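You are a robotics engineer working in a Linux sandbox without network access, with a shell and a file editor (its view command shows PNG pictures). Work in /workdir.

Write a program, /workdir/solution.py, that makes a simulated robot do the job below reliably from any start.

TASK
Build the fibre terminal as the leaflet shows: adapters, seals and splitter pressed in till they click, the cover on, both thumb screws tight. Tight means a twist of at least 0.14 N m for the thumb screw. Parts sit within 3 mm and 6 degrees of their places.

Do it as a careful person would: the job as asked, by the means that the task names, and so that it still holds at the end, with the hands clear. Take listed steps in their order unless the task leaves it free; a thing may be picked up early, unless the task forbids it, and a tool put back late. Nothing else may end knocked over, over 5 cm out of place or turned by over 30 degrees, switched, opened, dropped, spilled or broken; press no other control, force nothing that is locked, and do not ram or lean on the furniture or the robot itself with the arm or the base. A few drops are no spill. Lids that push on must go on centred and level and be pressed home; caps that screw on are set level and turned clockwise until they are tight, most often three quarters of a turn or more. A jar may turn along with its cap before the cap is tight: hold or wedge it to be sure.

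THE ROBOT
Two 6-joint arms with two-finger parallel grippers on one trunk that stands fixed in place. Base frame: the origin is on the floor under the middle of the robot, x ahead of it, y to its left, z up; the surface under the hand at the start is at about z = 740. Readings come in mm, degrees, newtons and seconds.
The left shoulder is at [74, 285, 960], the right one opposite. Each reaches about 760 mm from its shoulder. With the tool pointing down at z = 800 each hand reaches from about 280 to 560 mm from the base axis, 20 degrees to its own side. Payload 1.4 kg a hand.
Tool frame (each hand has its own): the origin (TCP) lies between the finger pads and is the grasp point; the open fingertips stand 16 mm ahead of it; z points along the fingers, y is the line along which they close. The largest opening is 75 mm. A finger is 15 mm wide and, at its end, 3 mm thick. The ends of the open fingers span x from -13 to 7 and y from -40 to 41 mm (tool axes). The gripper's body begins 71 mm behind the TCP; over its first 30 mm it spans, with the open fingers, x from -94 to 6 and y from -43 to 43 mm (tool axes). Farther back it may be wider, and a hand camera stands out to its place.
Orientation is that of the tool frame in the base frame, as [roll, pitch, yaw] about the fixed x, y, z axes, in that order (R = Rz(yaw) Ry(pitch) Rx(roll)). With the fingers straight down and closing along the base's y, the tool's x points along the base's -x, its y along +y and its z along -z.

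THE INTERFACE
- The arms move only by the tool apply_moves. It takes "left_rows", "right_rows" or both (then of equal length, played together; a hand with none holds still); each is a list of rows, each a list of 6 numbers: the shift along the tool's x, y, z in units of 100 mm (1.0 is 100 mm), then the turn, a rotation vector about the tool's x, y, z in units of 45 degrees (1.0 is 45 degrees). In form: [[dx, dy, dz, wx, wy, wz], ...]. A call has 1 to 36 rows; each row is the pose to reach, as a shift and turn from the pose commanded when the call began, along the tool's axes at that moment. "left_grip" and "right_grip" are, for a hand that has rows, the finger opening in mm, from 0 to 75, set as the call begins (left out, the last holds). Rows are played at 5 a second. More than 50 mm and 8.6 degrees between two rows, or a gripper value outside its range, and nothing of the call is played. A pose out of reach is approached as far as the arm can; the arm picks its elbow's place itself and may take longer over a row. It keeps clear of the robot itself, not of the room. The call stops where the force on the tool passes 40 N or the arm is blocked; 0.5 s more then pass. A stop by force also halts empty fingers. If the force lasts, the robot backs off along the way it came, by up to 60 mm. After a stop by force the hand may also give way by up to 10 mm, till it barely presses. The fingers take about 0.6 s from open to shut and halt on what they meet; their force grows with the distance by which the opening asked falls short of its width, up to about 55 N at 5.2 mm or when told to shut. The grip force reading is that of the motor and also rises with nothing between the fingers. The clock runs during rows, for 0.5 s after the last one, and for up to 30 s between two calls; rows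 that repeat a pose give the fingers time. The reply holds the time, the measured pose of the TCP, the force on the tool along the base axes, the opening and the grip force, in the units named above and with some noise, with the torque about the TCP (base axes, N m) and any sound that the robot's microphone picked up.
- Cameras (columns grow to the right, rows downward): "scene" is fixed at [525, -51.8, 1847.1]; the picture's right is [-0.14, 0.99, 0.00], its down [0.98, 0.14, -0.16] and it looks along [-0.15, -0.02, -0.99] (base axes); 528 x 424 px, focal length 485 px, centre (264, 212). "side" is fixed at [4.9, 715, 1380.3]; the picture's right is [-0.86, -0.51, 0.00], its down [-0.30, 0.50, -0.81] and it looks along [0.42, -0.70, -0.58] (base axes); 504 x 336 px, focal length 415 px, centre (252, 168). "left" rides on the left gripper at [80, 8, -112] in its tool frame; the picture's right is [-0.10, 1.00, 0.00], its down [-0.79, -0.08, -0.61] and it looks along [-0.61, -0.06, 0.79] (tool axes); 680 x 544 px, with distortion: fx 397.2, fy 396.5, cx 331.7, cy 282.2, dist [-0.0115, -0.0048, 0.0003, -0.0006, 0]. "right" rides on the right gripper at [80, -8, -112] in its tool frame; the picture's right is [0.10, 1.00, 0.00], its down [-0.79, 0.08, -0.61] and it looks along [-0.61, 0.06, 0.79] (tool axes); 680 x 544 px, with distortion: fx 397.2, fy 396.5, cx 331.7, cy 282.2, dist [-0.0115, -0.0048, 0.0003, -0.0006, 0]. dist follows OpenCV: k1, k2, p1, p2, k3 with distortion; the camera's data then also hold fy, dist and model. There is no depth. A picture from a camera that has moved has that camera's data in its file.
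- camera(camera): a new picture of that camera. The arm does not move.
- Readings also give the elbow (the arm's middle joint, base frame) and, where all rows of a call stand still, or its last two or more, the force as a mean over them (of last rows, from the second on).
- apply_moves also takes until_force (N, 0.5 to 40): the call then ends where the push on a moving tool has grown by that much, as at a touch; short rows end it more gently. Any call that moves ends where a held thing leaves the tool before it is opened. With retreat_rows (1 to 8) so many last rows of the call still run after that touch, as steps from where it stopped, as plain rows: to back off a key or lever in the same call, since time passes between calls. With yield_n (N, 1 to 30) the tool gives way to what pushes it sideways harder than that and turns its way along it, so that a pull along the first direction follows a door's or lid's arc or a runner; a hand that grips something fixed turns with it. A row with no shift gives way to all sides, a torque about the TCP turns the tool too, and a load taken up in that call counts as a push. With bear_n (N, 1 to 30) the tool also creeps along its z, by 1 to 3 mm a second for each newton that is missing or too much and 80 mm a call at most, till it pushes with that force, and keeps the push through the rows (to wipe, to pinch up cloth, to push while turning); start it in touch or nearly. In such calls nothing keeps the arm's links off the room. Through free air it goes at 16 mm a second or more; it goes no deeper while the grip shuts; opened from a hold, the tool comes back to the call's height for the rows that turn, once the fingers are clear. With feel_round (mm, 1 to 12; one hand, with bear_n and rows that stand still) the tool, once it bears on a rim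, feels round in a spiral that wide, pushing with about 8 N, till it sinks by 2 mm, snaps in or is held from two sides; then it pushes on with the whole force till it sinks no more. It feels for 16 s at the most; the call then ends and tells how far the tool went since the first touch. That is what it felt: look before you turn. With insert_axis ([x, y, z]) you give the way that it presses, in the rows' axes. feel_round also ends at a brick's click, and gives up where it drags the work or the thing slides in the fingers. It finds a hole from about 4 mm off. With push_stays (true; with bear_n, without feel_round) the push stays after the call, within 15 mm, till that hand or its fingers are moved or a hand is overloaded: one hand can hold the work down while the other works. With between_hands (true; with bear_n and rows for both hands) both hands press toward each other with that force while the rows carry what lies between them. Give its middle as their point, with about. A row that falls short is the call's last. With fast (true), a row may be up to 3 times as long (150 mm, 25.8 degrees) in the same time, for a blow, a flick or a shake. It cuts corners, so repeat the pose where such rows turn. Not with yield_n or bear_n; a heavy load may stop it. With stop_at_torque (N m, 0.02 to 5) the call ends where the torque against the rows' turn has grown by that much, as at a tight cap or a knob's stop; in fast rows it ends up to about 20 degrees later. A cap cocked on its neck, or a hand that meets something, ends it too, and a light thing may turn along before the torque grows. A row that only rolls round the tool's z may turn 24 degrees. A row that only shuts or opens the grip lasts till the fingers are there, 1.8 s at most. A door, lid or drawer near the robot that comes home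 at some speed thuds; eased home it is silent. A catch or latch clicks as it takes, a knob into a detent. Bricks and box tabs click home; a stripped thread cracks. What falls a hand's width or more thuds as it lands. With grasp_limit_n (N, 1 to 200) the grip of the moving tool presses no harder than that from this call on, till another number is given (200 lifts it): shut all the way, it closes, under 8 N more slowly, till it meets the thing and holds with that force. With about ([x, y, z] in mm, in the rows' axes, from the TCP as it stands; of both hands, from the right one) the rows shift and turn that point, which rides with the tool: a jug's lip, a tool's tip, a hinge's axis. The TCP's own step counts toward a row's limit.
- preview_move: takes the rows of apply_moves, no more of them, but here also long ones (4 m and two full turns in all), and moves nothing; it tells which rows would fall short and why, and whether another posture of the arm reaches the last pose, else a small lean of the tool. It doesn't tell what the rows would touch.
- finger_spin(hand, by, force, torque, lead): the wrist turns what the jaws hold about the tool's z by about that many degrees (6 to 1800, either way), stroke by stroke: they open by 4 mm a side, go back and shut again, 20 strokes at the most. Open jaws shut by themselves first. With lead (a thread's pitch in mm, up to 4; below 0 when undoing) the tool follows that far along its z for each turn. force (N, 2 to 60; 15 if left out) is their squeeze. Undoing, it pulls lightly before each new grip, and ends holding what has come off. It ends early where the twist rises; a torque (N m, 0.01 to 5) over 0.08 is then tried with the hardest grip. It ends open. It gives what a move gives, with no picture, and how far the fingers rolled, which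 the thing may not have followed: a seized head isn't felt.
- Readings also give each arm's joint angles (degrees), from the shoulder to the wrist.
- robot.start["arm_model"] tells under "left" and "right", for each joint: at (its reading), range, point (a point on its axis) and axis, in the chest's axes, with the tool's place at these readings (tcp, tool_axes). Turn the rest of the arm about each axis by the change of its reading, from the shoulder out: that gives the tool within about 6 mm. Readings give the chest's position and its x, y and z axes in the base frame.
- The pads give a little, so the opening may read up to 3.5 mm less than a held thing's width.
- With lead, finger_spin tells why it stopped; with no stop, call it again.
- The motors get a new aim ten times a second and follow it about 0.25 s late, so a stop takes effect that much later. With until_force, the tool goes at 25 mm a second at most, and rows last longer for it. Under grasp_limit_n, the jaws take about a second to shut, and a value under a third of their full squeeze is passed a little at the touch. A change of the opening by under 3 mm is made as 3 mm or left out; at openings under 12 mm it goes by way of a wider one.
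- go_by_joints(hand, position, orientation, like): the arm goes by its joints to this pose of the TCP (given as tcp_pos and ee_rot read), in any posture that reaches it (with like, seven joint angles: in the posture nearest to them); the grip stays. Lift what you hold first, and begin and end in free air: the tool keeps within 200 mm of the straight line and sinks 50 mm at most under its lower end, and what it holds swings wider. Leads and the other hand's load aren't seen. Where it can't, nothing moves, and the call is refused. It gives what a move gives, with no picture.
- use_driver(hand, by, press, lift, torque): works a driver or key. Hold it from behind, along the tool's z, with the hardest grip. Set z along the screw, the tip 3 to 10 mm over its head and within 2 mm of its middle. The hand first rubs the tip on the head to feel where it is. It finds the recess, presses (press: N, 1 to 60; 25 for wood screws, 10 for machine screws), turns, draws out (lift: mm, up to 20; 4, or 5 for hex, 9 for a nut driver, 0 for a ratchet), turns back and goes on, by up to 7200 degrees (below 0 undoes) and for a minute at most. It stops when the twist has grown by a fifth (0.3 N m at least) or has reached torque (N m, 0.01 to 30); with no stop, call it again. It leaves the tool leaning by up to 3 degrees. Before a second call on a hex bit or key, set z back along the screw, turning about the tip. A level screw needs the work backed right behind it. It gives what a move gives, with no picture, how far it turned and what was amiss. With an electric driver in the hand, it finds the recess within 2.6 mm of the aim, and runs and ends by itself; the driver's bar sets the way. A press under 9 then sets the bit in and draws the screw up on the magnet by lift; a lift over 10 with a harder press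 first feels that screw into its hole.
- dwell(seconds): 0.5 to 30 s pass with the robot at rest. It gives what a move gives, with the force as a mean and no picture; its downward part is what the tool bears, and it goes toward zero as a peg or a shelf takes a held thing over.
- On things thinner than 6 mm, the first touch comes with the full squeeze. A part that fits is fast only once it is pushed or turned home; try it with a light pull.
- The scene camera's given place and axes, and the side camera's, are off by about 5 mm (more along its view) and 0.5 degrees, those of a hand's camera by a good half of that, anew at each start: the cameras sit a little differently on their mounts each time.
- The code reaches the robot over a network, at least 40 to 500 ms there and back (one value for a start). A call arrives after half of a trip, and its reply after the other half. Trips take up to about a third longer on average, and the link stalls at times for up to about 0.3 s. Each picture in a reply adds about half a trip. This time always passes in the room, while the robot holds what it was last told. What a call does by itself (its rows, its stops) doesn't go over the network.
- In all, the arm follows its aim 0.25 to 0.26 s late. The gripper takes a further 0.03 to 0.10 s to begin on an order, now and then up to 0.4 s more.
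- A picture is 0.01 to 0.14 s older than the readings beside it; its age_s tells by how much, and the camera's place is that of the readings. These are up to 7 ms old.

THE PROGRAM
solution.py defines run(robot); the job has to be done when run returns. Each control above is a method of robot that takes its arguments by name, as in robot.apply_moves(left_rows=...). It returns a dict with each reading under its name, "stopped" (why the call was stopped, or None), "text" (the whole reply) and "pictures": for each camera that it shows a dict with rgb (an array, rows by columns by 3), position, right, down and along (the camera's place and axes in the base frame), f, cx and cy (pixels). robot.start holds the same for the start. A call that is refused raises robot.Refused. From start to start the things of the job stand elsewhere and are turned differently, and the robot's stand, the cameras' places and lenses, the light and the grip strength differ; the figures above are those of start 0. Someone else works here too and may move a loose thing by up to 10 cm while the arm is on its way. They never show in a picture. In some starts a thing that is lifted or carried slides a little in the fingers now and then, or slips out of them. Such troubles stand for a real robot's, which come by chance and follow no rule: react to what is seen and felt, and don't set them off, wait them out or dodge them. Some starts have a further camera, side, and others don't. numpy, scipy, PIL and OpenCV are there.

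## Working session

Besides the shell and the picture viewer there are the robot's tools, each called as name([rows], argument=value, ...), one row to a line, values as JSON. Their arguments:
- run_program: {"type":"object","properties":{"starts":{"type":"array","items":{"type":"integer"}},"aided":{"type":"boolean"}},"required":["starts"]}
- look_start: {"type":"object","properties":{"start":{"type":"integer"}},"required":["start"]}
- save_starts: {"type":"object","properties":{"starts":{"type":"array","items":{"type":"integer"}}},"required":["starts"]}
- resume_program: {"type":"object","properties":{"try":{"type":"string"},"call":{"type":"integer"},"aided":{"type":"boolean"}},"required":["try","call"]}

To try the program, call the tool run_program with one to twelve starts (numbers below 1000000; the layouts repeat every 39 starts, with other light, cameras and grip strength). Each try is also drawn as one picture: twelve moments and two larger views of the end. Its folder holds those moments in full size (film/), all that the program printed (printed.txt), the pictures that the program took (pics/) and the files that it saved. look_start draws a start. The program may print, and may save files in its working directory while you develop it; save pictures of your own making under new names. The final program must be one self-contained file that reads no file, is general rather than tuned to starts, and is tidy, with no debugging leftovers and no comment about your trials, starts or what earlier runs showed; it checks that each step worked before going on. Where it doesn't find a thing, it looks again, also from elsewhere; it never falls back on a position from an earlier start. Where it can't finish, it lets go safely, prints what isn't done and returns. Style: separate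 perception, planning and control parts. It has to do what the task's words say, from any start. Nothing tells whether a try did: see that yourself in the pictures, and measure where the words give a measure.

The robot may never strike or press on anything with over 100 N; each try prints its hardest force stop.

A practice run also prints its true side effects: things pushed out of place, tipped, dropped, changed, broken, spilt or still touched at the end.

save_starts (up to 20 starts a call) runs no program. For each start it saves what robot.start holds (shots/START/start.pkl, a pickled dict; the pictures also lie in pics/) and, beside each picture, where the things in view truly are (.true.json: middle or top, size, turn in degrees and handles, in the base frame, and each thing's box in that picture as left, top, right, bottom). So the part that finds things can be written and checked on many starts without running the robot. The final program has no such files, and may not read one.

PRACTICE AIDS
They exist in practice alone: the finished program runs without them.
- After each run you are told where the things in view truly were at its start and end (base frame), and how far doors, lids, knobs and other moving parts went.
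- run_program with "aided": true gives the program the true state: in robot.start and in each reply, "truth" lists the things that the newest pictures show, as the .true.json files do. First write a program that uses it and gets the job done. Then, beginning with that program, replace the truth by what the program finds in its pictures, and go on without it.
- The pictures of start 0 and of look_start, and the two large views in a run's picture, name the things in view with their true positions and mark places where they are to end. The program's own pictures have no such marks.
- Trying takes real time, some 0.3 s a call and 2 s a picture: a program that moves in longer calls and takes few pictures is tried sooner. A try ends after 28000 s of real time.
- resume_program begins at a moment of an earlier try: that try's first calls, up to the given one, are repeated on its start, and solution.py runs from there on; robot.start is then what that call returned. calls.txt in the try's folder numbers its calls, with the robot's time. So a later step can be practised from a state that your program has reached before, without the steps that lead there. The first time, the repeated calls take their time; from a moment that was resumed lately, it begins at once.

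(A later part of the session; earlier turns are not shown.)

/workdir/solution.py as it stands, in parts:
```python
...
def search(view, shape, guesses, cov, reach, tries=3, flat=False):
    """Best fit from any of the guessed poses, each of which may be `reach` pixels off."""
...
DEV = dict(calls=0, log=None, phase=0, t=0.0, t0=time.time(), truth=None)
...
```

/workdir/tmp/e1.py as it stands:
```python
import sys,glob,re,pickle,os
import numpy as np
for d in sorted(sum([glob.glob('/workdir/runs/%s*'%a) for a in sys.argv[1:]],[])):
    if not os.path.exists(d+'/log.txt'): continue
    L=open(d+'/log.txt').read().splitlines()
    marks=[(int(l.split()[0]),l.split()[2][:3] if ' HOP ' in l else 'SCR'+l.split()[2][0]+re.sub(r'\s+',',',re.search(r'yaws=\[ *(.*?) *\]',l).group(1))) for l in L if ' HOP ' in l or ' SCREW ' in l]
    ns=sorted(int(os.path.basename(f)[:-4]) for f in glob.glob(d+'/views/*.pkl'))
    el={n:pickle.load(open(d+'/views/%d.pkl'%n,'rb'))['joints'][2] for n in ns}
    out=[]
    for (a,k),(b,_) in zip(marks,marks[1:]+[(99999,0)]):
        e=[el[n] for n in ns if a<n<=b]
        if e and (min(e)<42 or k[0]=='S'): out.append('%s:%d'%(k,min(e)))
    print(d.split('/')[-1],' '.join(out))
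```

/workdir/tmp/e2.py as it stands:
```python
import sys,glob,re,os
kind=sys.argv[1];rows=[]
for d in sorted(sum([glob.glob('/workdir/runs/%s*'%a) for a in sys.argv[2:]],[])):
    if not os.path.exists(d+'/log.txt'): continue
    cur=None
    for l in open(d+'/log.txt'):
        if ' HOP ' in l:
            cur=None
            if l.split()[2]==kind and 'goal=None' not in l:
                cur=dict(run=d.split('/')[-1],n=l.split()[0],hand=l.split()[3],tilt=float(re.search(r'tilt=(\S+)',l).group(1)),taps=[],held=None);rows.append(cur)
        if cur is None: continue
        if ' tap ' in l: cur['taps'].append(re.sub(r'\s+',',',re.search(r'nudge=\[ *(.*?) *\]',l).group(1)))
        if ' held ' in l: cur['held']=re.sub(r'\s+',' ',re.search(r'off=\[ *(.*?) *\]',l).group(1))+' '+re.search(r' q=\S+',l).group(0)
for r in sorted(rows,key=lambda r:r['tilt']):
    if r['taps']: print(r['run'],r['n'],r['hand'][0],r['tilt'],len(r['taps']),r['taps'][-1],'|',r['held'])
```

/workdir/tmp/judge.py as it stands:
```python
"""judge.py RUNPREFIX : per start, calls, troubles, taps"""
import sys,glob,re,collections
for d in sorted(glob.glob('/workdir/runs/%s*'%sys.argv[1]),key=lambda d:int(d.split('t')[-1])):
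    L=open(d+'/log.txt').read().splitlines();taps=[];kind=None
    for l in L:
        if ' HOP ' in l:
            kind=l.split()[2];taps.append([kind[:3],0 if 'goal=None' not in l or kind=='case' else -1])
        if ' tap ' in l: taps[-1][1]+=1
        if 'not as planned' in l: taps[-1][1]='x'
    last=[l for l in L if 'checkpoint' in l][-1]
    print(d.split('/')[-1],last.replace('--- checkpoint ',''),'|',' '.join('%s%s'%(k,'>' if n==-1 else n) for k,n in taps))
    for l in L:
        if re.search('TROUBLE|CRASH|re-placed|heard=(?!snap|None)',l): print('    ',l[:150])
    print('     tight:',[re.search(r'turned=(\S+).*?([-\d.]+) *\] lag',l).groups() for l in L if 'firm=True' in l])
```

run_program(starts=[78,79,80,81,89,96], aided=false)

```text
start 78: the program ran to its end; ended at 2028 s after 1195 calls; force stops 0; side effects: none; picture: runs/043_start78/film.png
truly, at the start (base frame, mm): terminal case middle [476.0, -23.0, 758.0], turned 175.0 degrees; slack spool middle [583.0, -327.0, 749.0], turned 158.0 degrees; desiccant capsule middle [274.0, -118.0, 749.0], turned -65.0 degrees; splice deck middle [279.0, 275.0, 746.0], turned 86.0 degrees; terminal cover middle [506.0, 254.0, 757.0], turned -104.0 degrees; flanged adapter middle [299.0, -274.0, 745.0], turned 168.0 degrees; flanged adapter middle [522.0, -203.0, 745.0], turned -5.0 degrees; flanged adapter middle [566.0, -261.0, 745.0], turned -109.0 degrees; flanged adapter middle [353.0, -139.0, 745.0], turned -11.0 degrees; cable seal middle [381.0, -417.0, 746.0], turned -51.0 degrees; cable seal middle [443.0, -137.0, 746.0], turned 3.0 degrees; splitter cassette middle [445.0, -207.0, 748.0], turned -162.0 degrees; thumb screw middle [342.0, -215.0, 750.0], turned 26.0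 degrees; thumb screw middle [314.0, 42.0, 750.0], turned 162.0 degrees; screw holder middle [280.0, -40.0, 749.0], turned -90.0 degrees
truly, at the end (base frame, mm): terminal case middle [403.0, 11.0, 758.0], turned -89.0 degrees; slack spool middle [388.0, 35.0, 753.0], turned -171.0 degrees; desiccant capsule middle [390.0, -23.0, 753.0], turned 175.0 degrees; splice deck middle [404.0, 12.0, 769.0], turned 91.0 degrees; terminal cover middle [403.0, 12.0, 787.0], turned 91.0 degrees; flanged adapter middle [339.0, -8.0, 772.0], turned -89.0 degrees; flanged adapter middle [340.0, -44.0, 772.0], turned 91.0 degrees; flanged adapter middle [337.0, 64.0, 772.0], turned 91.0 degrees; flanged adapter middle [338.0, 28.0, 772.0], turned 91.0 degrees; cable seal middle [473.0, -47.0, 768.0], turned 91.0 degrees; cable seal middle [470.0, 73.0, 768.0], turned -89.0 degrees; splitter cassette middle [439.0, 12.0, 752.0], turned -89.0 degrees; thumb screw middle [405.0, -57.0, 783.0], turned 98.0 degrees; thumb screw middle [401.0, 79.0, 783.0], turned -42.0 degrees; orange test plug middle [409.0, 682.0, 745.0], turned -180.0 degrees
The terminal is built.

start 79: the program ran to its end; ended at 1917 s after 1136 calls; force stops 0; side effects: none; picture: runs/043_start79/film.png
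truly, at the start (base frame, mm): terminal case middle [454.0, -74.0, 758.0], turned -88.0 degrees; slack spool middle [399.0, -366.0, 749.0], turned 135.0 degrees; desiccant capsule middle [323.0, -431.0, 749.0], turned -50.0 degrees; splice deck middle [362.0, 172.0, 746.0], turned 43.0 degrees; terminal cover middle [549.0, 207.0, 757.0], turned -102.0 degrees; flanged adapter middle [440.0, -283.0, 745.0], turned 54.0 degrees; flanged adapter middle [504.0, -331.0, 745.0], turned -126.0 degrees; flanged adapter middle [606.0, -321.0, 745.0], turned -39.0 degrees; flanged adapter middle [522.0, -402.0, 745.0], turned 74.0 degrees; cable seal middle [387.0, -203.0, 746.0], turned -16.0 degrees; cable seal middle [344.0, -156.0, 746.0], turned 16.0 degrees; splitter cassette middle [583.0, -228.0, 748.0], turned 61.0 degrees; thumb screw middle [362.0, -271.0, 750.0], turned -122.0 degrees; thumb screw middle [618.0, -134.0, 750.0], turned 90.0 degrees; screw holder middle [330.0, -40.0, 749.0], turned -90.0 degrees
truly, at the end (base frame, mm): terminal case middle [437.0, -43.0, 758.0], turned 90.0 degrees; slack spool middle [451.0, -66.0, 753.0], turned -89.0 degrees; desiccant capsule middle [451.0, -8.0, 753.0], turned -124.0 degrees; splice deck middle [437.0, -42.0, 769.0], turned -90.0 degrees; terminal cover middle [437.0, -43.0, 787.0], turned 90.0 degrees; flanged adapter middle [502.0, -96.0, 772.0], turned 91.0 degrees; flanged adapter middle [502.0, -24.0, 772.0], turned -90.0 degrees; flanged adapter middle [501.0, 12.0, 772.0], turned 90.0 degrees; flanged adapter middle [502.0, -60.0, 772.0], turned 90.0 degrees; cable seal middle [368.0, 17.0, 768.0], turned -90.0 degrees; cable seal middle [368.0, -103.0, 768.0], turned 90.0 degrees; splitter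 cassette middle [401.0, -43.0, 752.0], turned 90.0 degrees; thumb screw middle [436.0, 25.0, 783.0], turned -58.0 degrees; thumb screw middle [437.0, -111.0, 783.0], turned 165.0 degrees; blue test plug middle [387.0, 682.0, 745.0], turned -180.0 degrees; orange test plug middle [459.0, 682.0, 745.0], turned -180.0 degrees
The terminal is built.

start 80: the program ran to its end; ended at 1793 s after 1105 calls; force stops 0; side effects: none; picture: runs/043_start80/film.png
truly, at the start (base frame, mm): terminal case middle [568.0, 54.0, 758.0], turned -69.0 degrees; slack spool middle [335.0, -401.0, 749.0], turned -74.0 degrees; desiccant capsule middle [308.0, -214.0, 749.0], turned -144.0 degrees; splice deck middle [386.0, 316.0, 746.0], turned 68.0 degrees; terminal cover middle [552.0, 316.0, 757.0], turned -179.0 degrees; flanged adapter middle [399.0, 9.0, 745.0], turned 161.0 degrees; flanged adapter middle [549.0, -294.0, 745.0], turned 148.0 degrees; flanged adapter middle [542.0, -238.0, 745.0], turned 62.0 degrees; flanged adapter middle [311.0, -149.0, 745.0], turned -28.0 degrees; cable seal middle [375.0, 60.0, 746.0], turned -125.0 degrees; cable seal middle [593.0, -140.0, 746.0], turned -123.0 degrees; splitter cassette middle [461.0, -147.0, 748.0], turned -61.0 degrees; thumb screw middle [400.0, -51.0, 750.0], turned -20.0 degrees; thumb screw middle [399.0, -183.0, 750.0], turned 117.0 degrees; screw holder middle [330.0, 10.0, 749.0], turned -90.0 degrees
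truly, at the end (base frame, mm): terminal case middle [435.0, 18.0, 758.0], turned -89.0 degrees; slack spool middle [421.0, 42.0, 753.0], turned -44.0 degrees; desiccant capsule middle [422.0, -16.0, 753.0], turned 157.0 degrees; splice deck middle [436.0, 18.0, 769.0], turned -89.0 degrees; terminal cover middle [436.0, 18.0, 787.0], turned 91.0 degrees; flanged adapter middle [371.0, -1.0, 772.0], turned -89.0 degrees; flanged adapter middle [370.0, 71.0, 772.0], turned -89.0 degrees; flanged adapter middle [371.0, -37.0, 772.0], turned 91.0 degrees; flanged adapter middle [370.0, 35.0, 772.0], turned 91.0 degrees; cable seal middle [503.0, 79.0, 768.0], turned -89.0 degrees; cable seal middle [505.0, -41.0, 768.0], turned -89.0 degrees; splitter cassette middle [471.0, 19.0, 752.0], turned 91.0 degrees; thumb screw middle [437.0, -50.0, 783.0], turned 170.0 degrees; thumb screw middle [434.0, 86.0, 783.0], turned -30.0 degrees
The terminal is built.

start 81: the program ran to its end; ended at 1877 s after 1165 calls; force stops 0; side effects: none; picture: runs/043_start81/film.png
truly, at the start (base frame, mm): terminal case middle [481.0, 90.0, 758.0], turned 81.0 degrees; slack spool middle [659.0, -356.0, 749.0], turned 42.0 degrees; desiccant capsule middle [316.0, -305.0, 749.0], turned 21.0 degrees; splice deck middle [345.0, 443.0, 746.0], turned 99.0 degrees; terminal cover middle [525.0, 329.0, 757.0], turned -93.0 degrees; flanged adapter middle [297.0, 147.0, 745.0], turned 110.0 degrees; flanged adapter middle [627.0, -40.0, 745.0], turned -175.0 degrees; flanged adapter middle [615.0, -187.0, 745.0], turned 86.0 degrees; flanged adapter middle [469.0, -224.0, 745.0], turned 44.0 degrees; cable seal middle [621.0, 32.0, 746.0], turned -35.0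 degrees; cable seal middle [514.0, -176.0, 746.0], turned -55.0 degrees; splitter cassette middle [476.0, -325.0, 748.0], turned 160.0 degrees; thumb screw middle [397.0, -70.0, 750.0], turned 93.0 degrees; thumb screw middle [366.0, 262.0, 750.0], turned -172.0 degrees; screw holder middle [330.0, 60.0, 749.0], turned -90.0 degrees
truly, at the end (base frame, mm): terminal case middle [356.0, -115.0, 758.0], turned 91.0 degrees; slack spool middle [371.0, -138.0, 753.0], turned 90.0 degrees; desiccant capsule middle [370.0, -81.0, 753.0], turned 127.0 degrees; splice deck middle [356.0, -114.0, 769.0], turned -89.0 degrees; terminal cover middle [357.0, -115.0, 787.0], turned 91.0 degrees; flanged adapter middle [421.0, -60.0, 772.0], turned 91.0 degrees; flanged adapter middle [421.0, -96.0, 772.0], turned 91.0 degrees; flanged adapter middle [422.0, -132.0, 772.0], turned 91.0 degrees; flanged adapter middle [422.0, -168.0, 772.0], turned 91.0 degrees; cable seal middle [289.0, -176.0, 768.0], turned -90.0 degrees; cable seal middle [287.0, -56.0, 768.0], turned -90.0 degrees; splitter cassette middle [320.0, -115.0, 752.0], turned -89.0 degrees; thumb screw middle [358.0, -183.0, 783.0], turned 157.0 degrees; thumb screw middle [355.0, -47.0, 783.0], turned -55.0 degrees; orange test plug middle [459.0, 782.0, 745.0], turned -180.0 degrees; screw holder middle [330.0, 60.0, 749.0], turned -90.0 degrees
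The terminal is built.

start 89: the program ran to its end; ended at 2170 s after 1263 calls; force stops 0; side effects: none; picture: runs/043_start89/film.png
truly, at the start (base frame, mm): terminal case middle [556.0, 121.0, 758.0], turned -71.0 degrees; slack spool middle [438.0, -221.0, 749.0], turned -71.0 degrees; desiccant capsule middle [354.0, 8.0, 749.0], turned 78.0 degrees; splice deck middle [403.0, 339.0, 746.0], turned 71.0 degrees; terminal cover middle [584.0, 369.0, 757.0], turned -167.0 degrees; flanged adapter middle [476.0, -92.0, 745.0], turned -74.0 degrees; flanged adapter middle [527.0, -296.0, 745.0], turned -24.0 degrees; flanged adapter middle [477.0, -320.0, 745.0], turned 34.0 degrees; flanged adapter middle [635.0, -208.0, 745.0], turned 122.0 degrees; cable seal middle [561.0, -247.0, 746.0], turned -89.0 degrees; cable seal middle [374.0, -160.0, 746.0], turned -94.0 degrees; splitter cassette middle [590.0, -134.0, 748.0], turned 116.0 degrees; thumb screw middle [430.0, 96.0, 750.0], turned -151.0 degrees; thumb screw middle [404.0, -84.0, 750.0], turned -173.0 degrees; screw holder middle [397.0, 118.0, 749.0], turned -108.0 degrees
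truly, at the end (base frame, mm): terminal case middle [418.0, -70.0, 758.0], turned -92.0 degrees; slack spool middle [405.0, -45.0, 753.0], turned -29.0 degrees; desiccant capsule middle [403.0, -103.0, 753.0], turned 2.0 degrees; splice deck middle [418.0, -69.0, 769.0], turned -92.0 degrees; terminal cover middle [418.0, -70.0, 787.0], turned 88.0 degrees; flanged adapter middle [354.0, -50.0, 772.0], turned -92.0 degrees; flanged adapter middle [352.0, -86.0, 772.0], turned 88.0 degrees; flanged adapter middle [355.0, -14.0, 772.0], turned 88.0 degrees; flanged adapter middle [351.0, -122.0, 772.0], turned 88.0 degrees; cable seal middle [488.0, -12.0, 768.0], turned -92.0 degrees; cable seal middle [484.0, -132.0, 768.0], turned -92.0 degrees; splitter cassette middle [454.0, -71.0, 752.0], turned -92.0 degrees; thumb screw middle [416.0, -138.0, 783.0], turned -33.0 degrees; thumb screw middle [420.0, -2.0, 783.0], turned 41.0 degrees; red test plug middle [365.0, 782.0, 745.0], turned -180.0 degrees; screw holder middle [397.0, 118.0, 749.0], turned -108.0 degrees
The terminal is built.

start 96: the program ran to its end; ended at 1762 s after 1144 calls; force stops 0; side effects: none; picture: runs/043_start96/film.png
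truly, at the start (base frame, mm): terminal case middle [429.0, -33.0, 758.0], turned -91.0 degrees; slack spool middle [393.0, -191.0, 749.0], turned -84.0 degrees; desiccant capsule middle [333.0, -343.0, 749.0], turned 85.0 degrees; splice deck middle [289.0, 241.0, 746.0], turned -87.0 degrees; terminal cover middle [443.0, 231.0, 757.0], turned -85.0 degrees; flanged adapter middle [457.0, -438.0, 745.0], turned -145.0 degrees; flanged adapter middle [495.0, -295.0, 745.0], turned 130.0 degrees; flanged adapter middle [321.0, -441.0, 745.0], turned -115.0 degrees; flanged adapter middle [247.0, -291.0, 745.0], turned 109.0 degrees; cable seal middle [547.0, -62.0, 746.0], turned -118.0 degrees; cable seal middle [252.0, -232.0, 746.0], turned 143.0 degrees; splitter cassette middle [497.0, -207.0, 748.0], turned 61.0 degrees; thumb screw middle [319.0, -164.0, 754.0], turned 164.0 degrees; thumb screw middle [255.0, 48.0, 750.0], turned 141.0 degrees; screw holder middle [309.0, -145.0, 749.0], turned -110.0 degrees; leaflet middle [735.0, -63.0, 873.0], turned -79.0 degrees
truly, at the end (base frame, mm): terminal case middle [426.0, -38.0, 758.0], turned -92.0 degrees; slack spool middle [413.0, -13.0, 753.0], turned -40.0 degrees; desiccant capsule middle [411.0, -71.0, 753.0], turned 24.0 degrees; splice deck middle [427.0, -38.0, 769.0], turned -92.0 degrees; terminal cover middle [426.0, -38.0, 787.0], turned -92.0 degrees; flanged adapter middle [361.0, -54.0, 772.0], turned -92.0 degrees; flanged adapter middle [362.0, -18.0, 772.0], turned -92.0 degrees; flanged adapter middle [363.0, 18.0, 772.0], turned -92.0 degrees; flanged adapter middle [360.0, -90.0, 772.0], turned -92.0 degrees; cable seal middle [496.0, 20.0, 768.0], turned 88.0 degrees; cable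 seal middle [493.0, -100.0, 768.0], turned -92.0 degrees; splitter cassette middle [462.0, -39.0, 752.0], turned 88.0 degrees; thumb screw middle [424.0, -106.0, 783.0], turned 162.0 degrees; thumb screw middle [428.0, 30.0, 783.0], turned -45.0 degrees; screw holder middle [309.0, -145.0, 749.0], turned -110.0 degrees
The terminal is built.
```

```bash
cd /workdir; python tmp/judge.py 043; for r in runs/043*; do grep -E "slid|in seat cover" $r/log.txt | sed -E 's/ +/ /g; s/\[ /[/g; s/ \]/]/g' | cut -c1-120; done; python tmp/e1.py 043; python tmp/e2.py seal 043
```

```text
043_start78 1190 t=2018.1 real=2617.5 cpu=239.77 mb=413 | scr> cas0 ada1 ada2 ada1 ada1 sea> sea1 sea> sea5 cap4 spo1 spl1 dec1 cov1 scr1 scr> scr0 scr1
     842 TROUBLE the right arm stopped short: stopped in row 6 (right hand): the held thing left the tool; the commanded pose is now the measured one
     tight: [('2250.0', '0.28'), ('2235.0', '0.31')]
043_start79 1131 t=1908.1 real=2552.26 cpu=192.06 mb=411 | sea> cas0 ada2 ada2 ada1 ada2 sea1 sea> sea3 cap1 spo1 spl1 dec1 cov1 scr5 scr> scr1
     tight: [('2250.0', '0.29'), ('2295.0', '0.31')]
043_start80 1100 t=1783.9 real=2511.19 cpu=294.49 mb=425 | ada> scr> sea> cas0 ada1 ada2 ada1 ada1 sea1 sea> sea1 cap1 spo1 spl1 dec1 cov1 scr1 scrx scr> scr1
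     tight: [('2250.0', '0.28'), ('2235.0', '0.33')]
043_start81 1160 t=1867.5 real=2540.76 cpu=256.73 mb=413 | scr> cas0 ada1 adax ada3 ada> ada1 ada> ada1 sea> sea1 sea> sea5 cap1 spo> spo1 spl1 dec1 cov2 scr1 scr1
     tight: [('2325.0', '0.3'), ('2385.0', '0.28')]
043_start89 1258 t=2160.3 real=2758.96 cpu=265.18 mb=406 | ada> cap> scr> sea> cas0 cas0 ada1 ada1 ada1 ada> ada1 sea1 sea> sea2 cap2 spo1 spl> spl3 dec1 cov3 scr1 scrx scr> scr1
     189 TROUBLE the left arm stopped short: stopped in row 5 (left hand): the held thing left the tool; the commanded pose is now the measured one
     tight: [('2205.0', '0.29'), ('2250.0', '0.37')]
043_start96 1139 t=1753.5 real=2411.32 cpu=215.98 mb=412 | ada2 ada1 ada1 ada3 sea> sea2 seax sea> sea> sea1 cap2 spo1 spl1 dec1 cov1 scr1 scr> scr1
     tight: [('2190.0', '0.31'), ('2190.0', '0.29')]
762 slid after=[-0.11 -0.51 -5.95] aside=3.0
768 in seat cover q=0.9 n=262 off=[-0.4 -0.41 0.47 0.2 0.13 -0.05] top=0.92
667 slid after=[0.15 0.98 -5.85] aside=-3.0
673 in seat cover q=0.92 n=271 off=[0.06 -0.63 0.38 0.14 0.04 0.04] top=0.61
689 slid after=[0.1 -0.1 -6.48] aside=3.0
695 in seat cover q=0.89 n=267 off=[-0.31 0.14 0.39 0.03 -0.03 0.05] top=0.47
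783 slid after=[1.2 1.48 -6.32] aside=-3.0
789 in seat cover q=0.92 n=269 off=[-0.63 -0.69 0.03 0.16 0.02 -0.01] top=0.26
837 slid after=[0.16 -0.94 -5.74] aside=3.0
843 in seat cover q=0.9 n=262 off=[0.06 -0.47 0.32 0.22 0.06 0.07] top=0.7
712 slid after=[1.23 -0.63 -4.48] aside=3.0
718 in seat cover q=0.89 n=272 off=[0.54 -0.6 0.08 0.26 -0.03 0.24] top=0.44
043_start78 SCRl82.97,-147.03:91 SCRr150.81,-84.19:91
043_start79 ada:41 cov:39 SCRr136.59,-93.41:86 SCRl78.89,-151.11:73
043_start80 sea:33 SCRl85.83,-144.17:81 SCRr148.68,-86.32:77
043_start81 ada:39 cov:37 SCRr137.77,-97.23:118 SCRr150.95,-79.05:97
043_start89 sea:40 dec:40 SCRr155.58,-74.42:73 SCRr140.29,-89.71:102
043_start96 dec:30 SCRl83.49,-151.51:83 SCRr148.32,-86.68:93
043_start78 367 r 0.0 1 4.8,0. | -0.3 -0.07 0.29 -0.16 -0.46 -0.22  q=0.88
043_start79 323 r 0.0 1 4.8,0. | -1.85 0.02 -0.6 -0.2 -0.45 -0.18  q=0.91
043_start79 385 r 0.0 3 4.8,-0.99 | -0.97 0.01 -0.41 -0.18 -0.03 -0.17  q=0.88
043_start81 395 r 0.0 1 4.8,0. | 0.47 0.06 0.51 -0.37 0.99 -0.47  q=0.91
043_start81 461 r 0.0 5 3.4,-0.5 | -1.22 -0.09 -0.79 -0.35 -0.44 -0.37  q=0.91
043_start89 430 r 0.0 1 4.8,0. | 0.59 0.03 0.76 -0.36 0.5 -0.23  q=0.92
043_start96 316 r 0.0 2 4.8,0.99 | -0.1 0.06 -0.97 -0.49 -0.99 -0.28  q=0.88
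043_start78 432 l 12.0 5 3.4,-0.5 | 1.54 -0.14 0.97 0.6 -1.1 -0.  q=0.9
043_start80 347 l 12.0 1 4.8,0. | 1.97 -0.09 0.04 0.93 -1.31 0.12  q=0.87
043_start80 414 r 12.0 1 4.8,0. | -1. 0.11 -0.06 -0.61 -1.96 -0.08  q=0.83
043_start89 489 r 12.0 2 4.8,0.99 | -0.61 0.09 0.73 -0.61 -1.55 -0.09  q=0.83
043_start96 431 l 12.0 1 4.8,0. | -1.37 -0.08 0.16 0.49 -0.76 0.06  q=0.84
```

View /workdir/runs/043_start89/film.png

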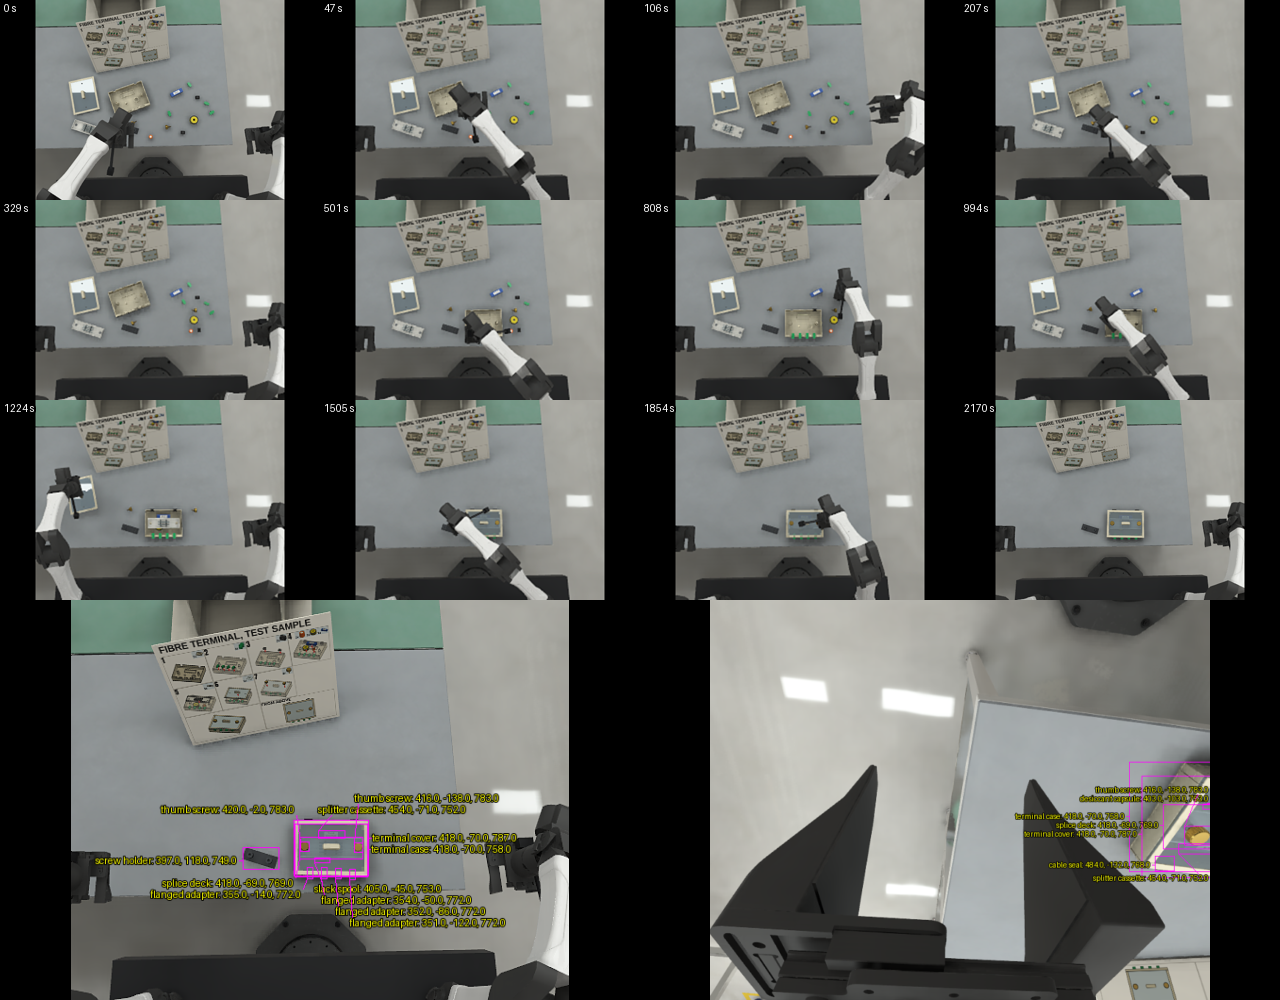

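```bash
cd /workdir; cat build.py; python build.py final; python - <<'E'
import ast,re,collections
src=open('solution.py').read();t=ast.parse(src)
print('long:',[(i+1,len(l)) for i,l in enumerate(src.splitlines()) if len(l)>120])
words=collections.Counter(re.findall(r'[A-Za-z_]\w*',src))
defs=set()
for n in ast.walk(t):
    if isinstance(n,(ast.FunctionDef,ast.ClassDef)): defs.add(n.name)
    if isinstance(n,ast.Name) and isinstance(n.ctx,ast.Store): defs.add(n.id)
    if isinstance(n,ast.Attribute) and isinstance(n.ctx,ast.Store): defs.add(n.attr)
    if isinstance(n,ast.alias): defs.add(n.asname or n.name)
    if isinstance(n,ast.arg): defs.add(n.arg)
print('once:',[d for d in defs if words[d]==1])
for f in ast.walk(t):
    if isinstance(f,ast.FunctionDef):
        st={n.id for n in ast.walk(f) if isinstance(n,ast.Name) and isinstance(n.ctx,ast.Store)}|{a.arg for a in f.args.args}
        ld={n.id for n in ast.walk(f) if isinstance(n,ast.Name) and isinstance(n.ctx,ast.Load)}
        if st-ld-{'_','self'}: print('unused in',f.name,st-ld-{'_','self'})
print([l for l in src.splitlines() if re.search(r'trace|DEV|open\(|pickle|\btag\b',l)])
E
cat src/a_geometry.py
```

```text
"""python build.py dev [RESUME_DIR CALL] [stop=phase] | final"""
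import glob,sys,re
mode=sys.argv[1];files=sorted(glob.glob('/workdir/src/*.py'))
if mode=='final': files=[f for f in files if 'z_dev' not in f]
parts=[open(f).read().rstrip('\n') for f in files]
text='\n\n\n'.join(parts)+'\n'
if mode=='final': text=''.join(l for l in text.splitlines(True) if not l.rstrip().endswith('# DEV'))
else:
    text='import os\nos.environ["OMP_NUM_THREADS"]=os.environ["OPENBLAS_NUM_THREADS"]="1"\n'+text
    a=[x for x in sys.argv[2:] if '=' not in x]
    if a: text=text.replace('RESUME = None','RESUME = (%r, %d)'%(a[0],int(a[1])))
    for x in sys.argv[2:]:
        if x.startswith('stop='): text=text.replace('STOP_AFTER = None','STOP_AFTER = %r'%x[5:])
compile(text,'solution.py','exec');open('/workdir/solution.py','w').write(text);print(mode,len(text.splitlines()),'lines')
final 2815 lines
long: [(1016, 121), (1024, 121), (1364, 129), (1486, 121), (1494, 124), (1497, 126), (1565, 122), (1644, 122), (1992, 128), (1993, 124), (2070, 124), (2226, 122), (2232, 121)]
once: []
unused in _go_home {'y', 'x'}
['        doubt = np.sqrt(np.trace(cov[:3, :3]))']
import itertools
from collections import Counter
from contextlib import suppress
from copy import copy, deepcopy
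from dataclasses import dataclass, replace
from functools import cached_property, lru_cache

import cv2
import numpy as np
from scipy.spatial.transform import Rotation

# =============================================================================
# Geometry. Poses are 4 x 4 matrices, in mm; angles are in degrees.
# =============================================================================

X, Y, Z = np.eye(3)


def unit(v):
    v = np.asarray(v, float)
    return v / np.maximum(np.linalg.norm(v, axis=-1, keepdims=True), 1e-12)


def frame(rotation=None, origin=(0, 0, 0)):
    pose = np.eye(4)
    if rotation is not None:
        pose[:3, :3] = rotation
    pose[:3, 3] = origin
    return pose


def shift(x=0.0, y=0.0, z=0.0):
    return frame(None, (x, y, z))


def turn(axis, angle):
    """Pose of a turn about the x (0), y (1) or z (2) axis."""
    c, s = np.cos(np.radians(angle)), np.sin(np.radians(angle))
    i, j = (axis + 1) % 3, (axis + 2) % 3
    pose = np.eye(4)
    pose[i, i], pose[i, j], pose[j, i], pose[j, j] = c, -s, s, c
    return pose


def planar(x, y, z, yaw):
    return shift(x, y, z) @ turn(2, yaw)


def inverse(pose):
    return frame(pose[:3, :3].T, -pose[:3, :3].T @ pose[:3, 3])


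def carry(pose, points):
    return np.asarray(points, float) @ pose[:3, :3].T + pose[:3, 3]


def from_twist(twist):
    """Pose from three shifts and a rotation vector."""
    return frame(cv2.Rodrigues(np.radians(np.asarray(twist[3:], float)))[0], twist[:3])


def to_twist(pose):
    return np.r_[pose[:3, 3], Rotation.from_matrix(pose[:3, :3]).as_rotvec(degrees=True)]


def twist_map(pose):
    """Matrix that takes a small twist in the frame `pose` into the parent frame."""
    rot, p = pose[:3, :3], pose[:3, 3]
    lever = np.radians(np.cross(p, rot.T).T)
    return np.block([[rot, lever], [np.zeros((3, 3)), rot]])


def spread(sigmas, about=None):
    """Covariance of a twist with these deviations, given in the frame `about`."""
    cov = np.diag(np.square(np.asarray(sigmas, float)))
    if about is None:
        return cov
    jac = twist_map(about)
    return jac @ cov @ jac.T


def blend(a, b, share):
    return a @ from_twist(to_twist(inverse(a) @ b) * share)


def gap(a, b):
    """Distance and angle between two poses."""
    twist = to_twist(inverse(a) @ b)
    return np.linalg.norm(twist[:3]), np.linalg.norm(twist[3:])


def heading(vector):
    return np.degrees(np.arctan2(vector[1], vector[0]))


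def wrap(angle, period=360.0):
    return (angle + period / 2) % period - period / 2


def angle_between(a, b):
    return np.degrees(np.arccos(np.clip(unit(a) @ unit(b), -1, 1)))


def raised(pose, height):
    return shift(z=height) @ pose


def corners(low, high):
    return np.array(list(itertools.product(*zip(low, high))), float)


def lattice(low, high, spacing):
    """Points that fill a box, at most `spacing` apart."""
    ticks = [np.linspace(a, b, int(np.ceil(abs(b - a) / spacing)) + 1) for a, b in zip(low, high)]
    return np.stack(np.meshgrid(*ticks, indexing="ij"), -1).reshape(-1, len(ticks))


def turns(count):
    """A stack of this many evenly spaced turns about z."""
    return np.array([turn(2, 360 * k / count) for k in range(count)])
```

```bash
cd /workdir; cat src/f_calibration.py src/i_chart.py
```

```text
# =============================================================================
# Perception: where the hands truly are
# =============================================================================

BACKLASH = np.array([0.15, 0.02, 0.04, 0.06, 0.03, 0.0])


def pose_error(pose, reference):
    """Shift and turn, in base axes, that lead from `reference` to `pose`."""
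    swing = Rotation.from_matrix(pose[:3, :3] @ reference[:3, :3].T).as_rotvec(degrees=True)
    return np.r_[pose[:3, 3] - reference[:3, 3], swing]


class Calibration:
    """Kalman filter over the errors of both arms and the place of a landmark that lies on the table.

    An arm's errors are: joint offsets, a twist at the shoulder, a twist at the tool,
    the sag of three joints, and a rest that holds only near the posture of the last look.
    """

    OFFSETS, SHOULDER, FLANGE, SAG, LOCAL = slice(0, 6), slice(6, 12), slice(12, 18), slice(18, 21), slice(21, 27)
    LANDMARK = np.arange(54, 57)
    LOCAL_SPREAD = np.array([0.05, 0.05, 0.05, 0.08, 0.08, 0.08])
    LOCAL_RANGE = 25.0
    SCATTER = (0.15, 0.15, 0.15, 0.04, 0.04, 0.04)

    def __init__(self):
        sigmas = np.r_[0.6, 1.0, 1.2, 3, 3, 3, 12, 12, 6, 0.2, 0.2, 0.2, 0.9, 0.5, 0.6, 0.1, 0.1, 0.1,
                       0.2, 0.35, 0.35, self.LOCAL_SPREAD]
        errors = np.zeros(len(sigmas))
        errors[self.SAG] = 0.3, 0.6, 1.0
        self.state, self.cov = np.r_[errors, errors, 0, 0, 0], spread(np.r_[sigmas, sigmas, 1, 1, 1])
        self.slots = {hand: k * len(errors) + np.arange(len(errors)) for k, hand in enumerate(SIDES)}
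        self.last_look = {}
        for hand, side in SIDES.items():
            home = pointing_down((430, -100 * side, TABLE + 60))
            self.last_look[hand] = joints = backward(hand, home)
            self._update(self.slots[hand], lambda x: pose_error(self._tool(hand, joints, x), home)[:3],
                         spread([5, 5, 5]))

    def _tool(self, hand, joints, errors):
        bent = joints + errors[self.OFFSETS]
        bent += errors[self.LOCAL] * np.exp(-np.linalg.norm(joints - self.last_look[hand]) / self.LOCAL_RANGE)
        bent[1:4] -= errors[self.SAG] * jacobian(hand, joints, (-44, 0, -120))[2, 1:4] / 5
        pivot = shoulder(hand)
        base = shift(*pivot) @ from_twist(errors[self.SHOULDER]) @ shift(*-pivot)
        return base @ forward(hand, bent) @ from_twist(errors[self.FLANGE])

    def _slopes(self, function, values):
        level = function(values)
        return level, np.column_stack([function(values + step) - level for step in 0.01 * np.eye(len(values))]) / 0.01

    def _update(self, slots, misfit, noise, gate=np.inf):
        """Iterated update toward misfit(state[slots]) = 0; refused where it is more than `gate` sigmas off."""
        state = self.state
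        for _ in range(3):
            miss, slopes = self._slopes(misfit, state[slots])
            surprise = slopes @ (state - self.state)[slots] - miss
            cross = self.cov[:, slots] @ slopes.T
            weight = np.linalg.inv(slopes @ cross[slots] + noise)
            previous, state = state, self.state + cross @ weight @ surprise
            if np.abs(state - previous).max() < 0.5:
                break
        if surprise @ weight @ surprise > gate ** 2:
            return False
        cov = self.cov - cross @ weight @ cross.T
        self.state, self.cov = state, (cov + cov.T) / 2
        return True

    def tool(self, hand, joints):
        """True pose of the tool at these joint readings."""
        return self._tool(hand, joints, self.state[self.slots[hand]])

    def joints(self, hand, pose):
        """Joint readings at which the tool truly has this pose."""
        aim = pose
        for _ in range(4):
            joints = backward(hand, aim)
            aim = pose @ inverse(self.tool(hand, joints)) @ forward(hand, joints)
        return backward(hand, aim)

    def postures(self, hand, poses):
        """The same for a stack of poses, to within a degree."""
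        errors, pivot = self.state[self.slots[hand]], shoulder(hand)
        base = shift(*pivot) @ from_twist(errors[self.SHOULDER]) @ shift(*-pivot)
        return backward(hand, inverse(base) @ poses @ inverse(from_twist(errors[self.FLANGE]))) - errors[self.OFFSETS]

    def place_landmark(self, pose, doubt=(5, 5, 3)):
        """Start the landmark afresh, with the deviations of its x, y and yaw."""
        self.state[self.LANDMARK] = *pose[:2, 3], heading(pose[:3, 0])
        self.cov[self.LANDMARK], self.cov[:, self.LANDMARK] = 0, 0
        self.loosen(doubt)

    def loosen(self, doubt):
        """Allow for the landmark having moved by about this much in x, y and yaw."""
        self.cov[self.LANDMARK, self.LANDMARK] += np.square(doubt)

    @property
    def landmark(self):
        x, y, yaw = self.state[self.LANDMARK]
        return planar(x, y, TABLE, yaw)

    def _arrive(self, hand, joints):
        """Carry the local part of an arm's errors over to a new posture."""
        kept = np.exp(-np.linalg.norm(joints - self.last_look[hand]) / self.LOCAL_RANGE)
        local = self.slots[hand][self.LOCAL]
        self.state[local] *= kept
        self.cov[local] *= kept
        self.cov[:, local] *= kept
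        self.cov[local, local] += (1 - kept ** 2) * self.LOCAL_SPREAD ** 2
        self.last_look[hand] = joints

    def _sight(self, hand, joints):
        """The slots that a look depends on, and the landmark's pose in the tool frame as a function of them."""
        self._arrive(hand, joints)
        slots = np.r_[self.slots[hand], self.LANDMARK]
        return slots, lambda x: inverse(self._tool(hand, joints, x[:-3])) @ planar(x[-3], x[-2], TABLE, x[-1])

    def expect(self, hand, joints):
        """The landmark's pose in the tool frame, and the covariance of its own twist."""
        slots, sight = self._sight(hand, joints)
        pose = sight(self.state[slots])
        _, slopes = self._slopes(lambda x: to_twist(inverse(pose) @ sight(x)), self.state[slots])
        return pose, slopes @ self.cov[np.ix_(slots, slots)] @ slopes.T + spread(self.SCATTER, inverse(pose))

    def observe(self, hand, joints, pose, cov, gate=np.inf):
        """Take in that the landmark was seen at `pose` in the tool frame. Tells whether that was credible."""
        slots, sight = self._sight(hand, joints)
        return self._update(slots, lambda x: to_twist(inverse(pose) @ sight(x)),
                            cov + spread(self.SCATTER, inverse(pose)), gate)
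# =============================================================================
# Perception: finding things by their paint, on a chart of the table
# =============================================================================

CELL, CHART_LOW, CHART_SIZE = 2.0, np.array([160.0, -560.0]), (351, 561)
GRID = CHART_LOW + CELL * np.stack(np.indices(CHART_SIZE), -1)


def cells(points):
    """Row and column indices of the chart's cells under these points."""
    at = np.clip((points[..., :2] - CHART_LOW) / CELL + 0.5, 0, np.subtract(CHART_SIZE, 1)).astype(int)
    return at[..., 0], at[..., 1]


def footprint(points):
    """Mask of the convex outline of these points on the chart."""
    outline = cv2.convexHull(np.round(((points[:, :2] - CHART_LOW) / CELL)[:, ::-1]).astype(np.int32))
    return cv2.fillConvexPoly(np.zeros(CHART_SIZE, np.uint8), outline, 1) > 0


def disc(radius):
    return cv2.getStructuringElement(cv2.MORPH_ELLIPSE, (2 * round(radius / CELL) + 1,) * 2)


def grown(mask, margin):
    """The mask made wider by a margin in mm, or narrower by a negative one."""
    return (cv2.dilate if margin > 0 else cv2.erode)(mask.astype(np.uint8), disc(abs(margin))) > 0


def largest(mask):
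    count, labels, stats, _ = cv2.connectedComponentsWithStats(mask.astype(np.uint8), connectivity=4)
    return labels == 1 + stats[1:, cv2.CC_STAT_AREA].argmax() if count > 1 else mask


class Chart:
    """A picture laid flat on the table and sorted by paint, with the table's own colour as the yardstick."""

    HEIGHT = TABLE + 8

    def __init__(self, view):
        self.eye = view.pose[:3, 3]
        local = carry(inverse(view.pose), np.dstack([GRID, np.full(CHART_SIZE, self.HEIGHT)]))
        pixels, self.distance = view.project(local), np.linalg.norm(local, axis=2)
        self.shown = view.shows(pixels) & (np.minimum(local[..., 2], self.eye[2] - self.HEIGHT) > 0.45 * self.distance)
        red, green, blue = np.log(view.colours(pixels) + 4).transpose(2, 0, 1)
        red, blue = red - green, blue - green
        plain = (self.shown & (np.abs(red + 0.03) < 0.1) & (np.abs(blue - 0.03) < 0.08) & (np.abs(green - 5) < 0.5)
                 & (np.abs(GRID[..., 0] - 500) < 170) & (np.abs(GRID[..., 1]) < 480))
        if plain.sum() < 300:
            plain, self.shown = ~plain, np.zeros(CHART_SIZE, bool)
        red, blue, light = (channel - np.median(channel[plain]) for channel in (red, blue, green))
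        hue, strength = np.degrees(np.arctan2(red, -blue)), np.hypot(red, blue)
        neutral = np.hypot(cv2.blur(red, (3, 3)), cv2.blur(blue, (3, 3))) < 0.045
        levels = np.clip(128 + 200 * light * (self.shown & neutral), 0, 255).astype(np.uint8)
        glare = light - (cv2.medianBlur(levels, 91) - 128.0) / 200

        def vivid(low, high, least):
            return (hue > low) & (hue < high) & (strength > least) & (light > -1.7)

        paints = {"table": neutral & (np.abs(glare) < 0.35), "white": (glare > 0.09) & (strength < 0.13),
                  "black": (light < -0.75) & (strength < 0.3), "cream": vivid(0, 50, 0.1) & (strength < 0.45),
                  "green": vivid(-100, -40, 0.35), "blue": vivid(-170, -115, 0.35),
                  "yellow": vivid(-15, 10, 0.6) & (light > -0.3), "brass": vivid(8, 30, 0.42),
                  "orange": vivid(30, 80, 0.35)}
        paints["pale"] = paints["cream"] | paints["white"]
        self.paints = {name: paint & self.shown for name, paint in paints.items()}

    def outline(self, thing):
        """The cells that a thing covers in this picture."""
        rays = thing.points - self.eye
        return footprint(self.eye + rays * (self.HEIGHT - self.eye[2]) / np.minimum(rays[:, 2:], -20))

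    def blobs(self, kind, taken):
        """Middles of the patches of a small kind's paint that show whole and are about its size."""
        paint = grown(grown(self.paints[kind.paint] & ~taken, 3), -3)
        count, labels, stats, middles = cv2.connectedComponentsWithStats(paint.astype(np.uint8))
        cut = labels[grown(~self.shown, 3)]
        return [CHART_LOW + CELL * middles[k, ::-1] for k in range(1, count)
                if kind.area[0] < stats[k, cv2.CC_STAT_AREA] * CELL ** 2 < kind.area[1] and k not in cut]

    def matches(self, kind, taken, count=3):
        """The spots where the paint looks most like a large kind's pattern."""
        paint, known = self.paints[kind.paint] & ~taken, self.shown & ~taken
        if paint.sum() * CELL ** 2 < 1500:
            return []
        signs = cv2.blur((2 * paint - 1.0) * known, (2, 2))[::2, ::2].astype(np.float32)
        offsets, yaws, scores = 2 * CELL * (np.stack(np.indices((77, 77)), -1) - 38), np.arange(0, 180, 6), []
        for yaw in yaws:
            local = np.abs(offsets @ turn(2, yaw)[:2, :2])
            kernel, inner = 0, False
            for *size, sign in kind.pattern:
                within = np.all(local <= size, -1)
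                band, inner = within & ~np.asarray(inner), within
                kernel = kernel + band / band.sum() * sign / sum(other[2] == sign for other in kind.pattern) / 2
            scores.append(cv2.filter2D(signs, -1, kernel, borderType=cv2.BORDER_CONSTANT))
        best, which = np.max(scores, 0), np.argmax(scores, 0)
        tops = np.argwhere((best >= cv2.dilate(best, np.ones((15, 15), np.uint8))) & (best > 0.3))
        tops = sorted(map(tuple, tops), key=lambda at: -best[at])[:count]
        return [planar(*GRID[::2, ::2][at], TABLE, yaws[which[at]]) for at in tops]


def locate(view, guesses, reach, slant=0.6):
    """The best fit among guessed things, each of which may be `reach` mm off, and the fit itself."""
    found, camera = [], inverse(view.pose)
    for _, group in itertools.groupby(guesses, key=lambda guess: guess.rest):
        group = list(group)
        thing, poses = group[0], [camera @ guess.pose for guess in group]
        distance = np.linalg.norm(carry(camera, thing.middle))
        cov = spread((reach, reach, 2 * slant, slant, slant, 10 if thing.rest.twins <= 2 else 0.1),
                     inverse(thing.pose) @ raised(thing.spot, thing.rest.height))
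        fits = [search(view, thing.kind.shape, poses, cov, reach * view.focal[0] / distance + 2, tries=4)]
        if thing.rest.twins == 1 and reach > 3:
            spot = thing.at(view.pose @ fits[0].pose).spot
            reverse = camera @ spot @ turn(2, 180) @ thing.kind.lying(thing.rest)
            fits.append(search(view, thing.kind.shape, [reverse], cov, 4 * view.focal[0] / distance + 2, tries=1))
        found += [(replace(thing.at(view.pose @ fit.pose), doubt=distance / 80, quality=fit.quality), fit)
                  for fit in fits]
    return max(found, key=lambda pair: (pair[1].quality - 0.5) * pair[1].count if pair[1].quality > 0.5 else pair[1].quality - 1)


def any_way(kind, spot):
    """A small thing on a spot in each way that it can lie."""
    return [Thing(kind, rest, spot @ turn(2, yaw)) for rest in kind.rests if rest.stable
            for yaw in range(0, 360 // rest.twins, 15)]


def spot_large(view, chart, kind, taken=False, slant=0.6, level=0.0):
    """The best fit of a large thing anywhere in the picture, standing this high over the table, or None."""
    rest, found = kind.rests[0], []
    for spot in chart.matches(kind, np.asarray(taken)):
        spot[:3, 3] += (chart.eye - spot[:3, 3]) * level / (chart.eye[2] - TABLE)
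        guesses = [Thing(kind, rest, spot @ turn(2, side + yaw))
                   for side in range(0, 360 // rest.twins, 180) for yaw in (-4, 0, 4)]
        found.append(locate(view, guesses, 10 + rest.height, slant))
    return max(found, key=lambda pair: pair[1].quality, default=None)
```

```bash
cd /workdir && ls && wc -l solution.py src/*.py && awk 'length>120 {print FILENAME": "FNR": "length}' src/*.py
```

```text
build.py
dev
pics
runs
shots
solution.py
src
src_old
start0
tmp
tools_common.py
  2815 solution.py
   120 src/a_geometry.py
   154 src/b_shape.py
   199 src/c_edges.py
   324 src/d_things.py
    69 src/e_kinematics.py
   130 src/f_calibration.py
    87 src/g_sight.py
   151 src/h_arm.py
   135 src/i_chart.py
   210 src/j_world.py
    98 src/k_grasps.py
    78 src/l_terrain.py
   375 src/m_planner.py
   446 src/n_hand.py
   239 src/o_job.py
    93 src/z_dev.py
  5723 total
src/g_sight.py: 8: 121
src/g_sight.py: 16: 121
src/g_sight.py: 87: 166
src/i_chart.py: 118: 129
src/j_world.py: 86: 126
src/j_world.py: 105: 121
src/j_world.py: 113: 124
src/j_world.py: 116: 126
src/j_world.py: 147: 167
src/j_world.py: 185: 122
src/j_world.py: 198: 155
src/j_world.py: 209: 155
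src/k_grasps.py: 54: 122
src/m_planner.py: 222: 128
src/m_planner.py: 223: 124
src/m_planner.py: 300: 135
src/m_planner.py: 301: 124
src/n_hand.py: 81: 122
src/n_hand.py: 87: 121
src/n_hand.py: 191: 165
src/n_hand.py: 419: 129
src/o_job.py: 131: 253
src/z_dev.py: 40: 129
src/z_dev.py: 41: 162
src/z_dev.py: 46: 155
src/z_dev.py: 60: 152
src/z_dev.py: 70: 126
src/z_dev.py: 80: 132
```

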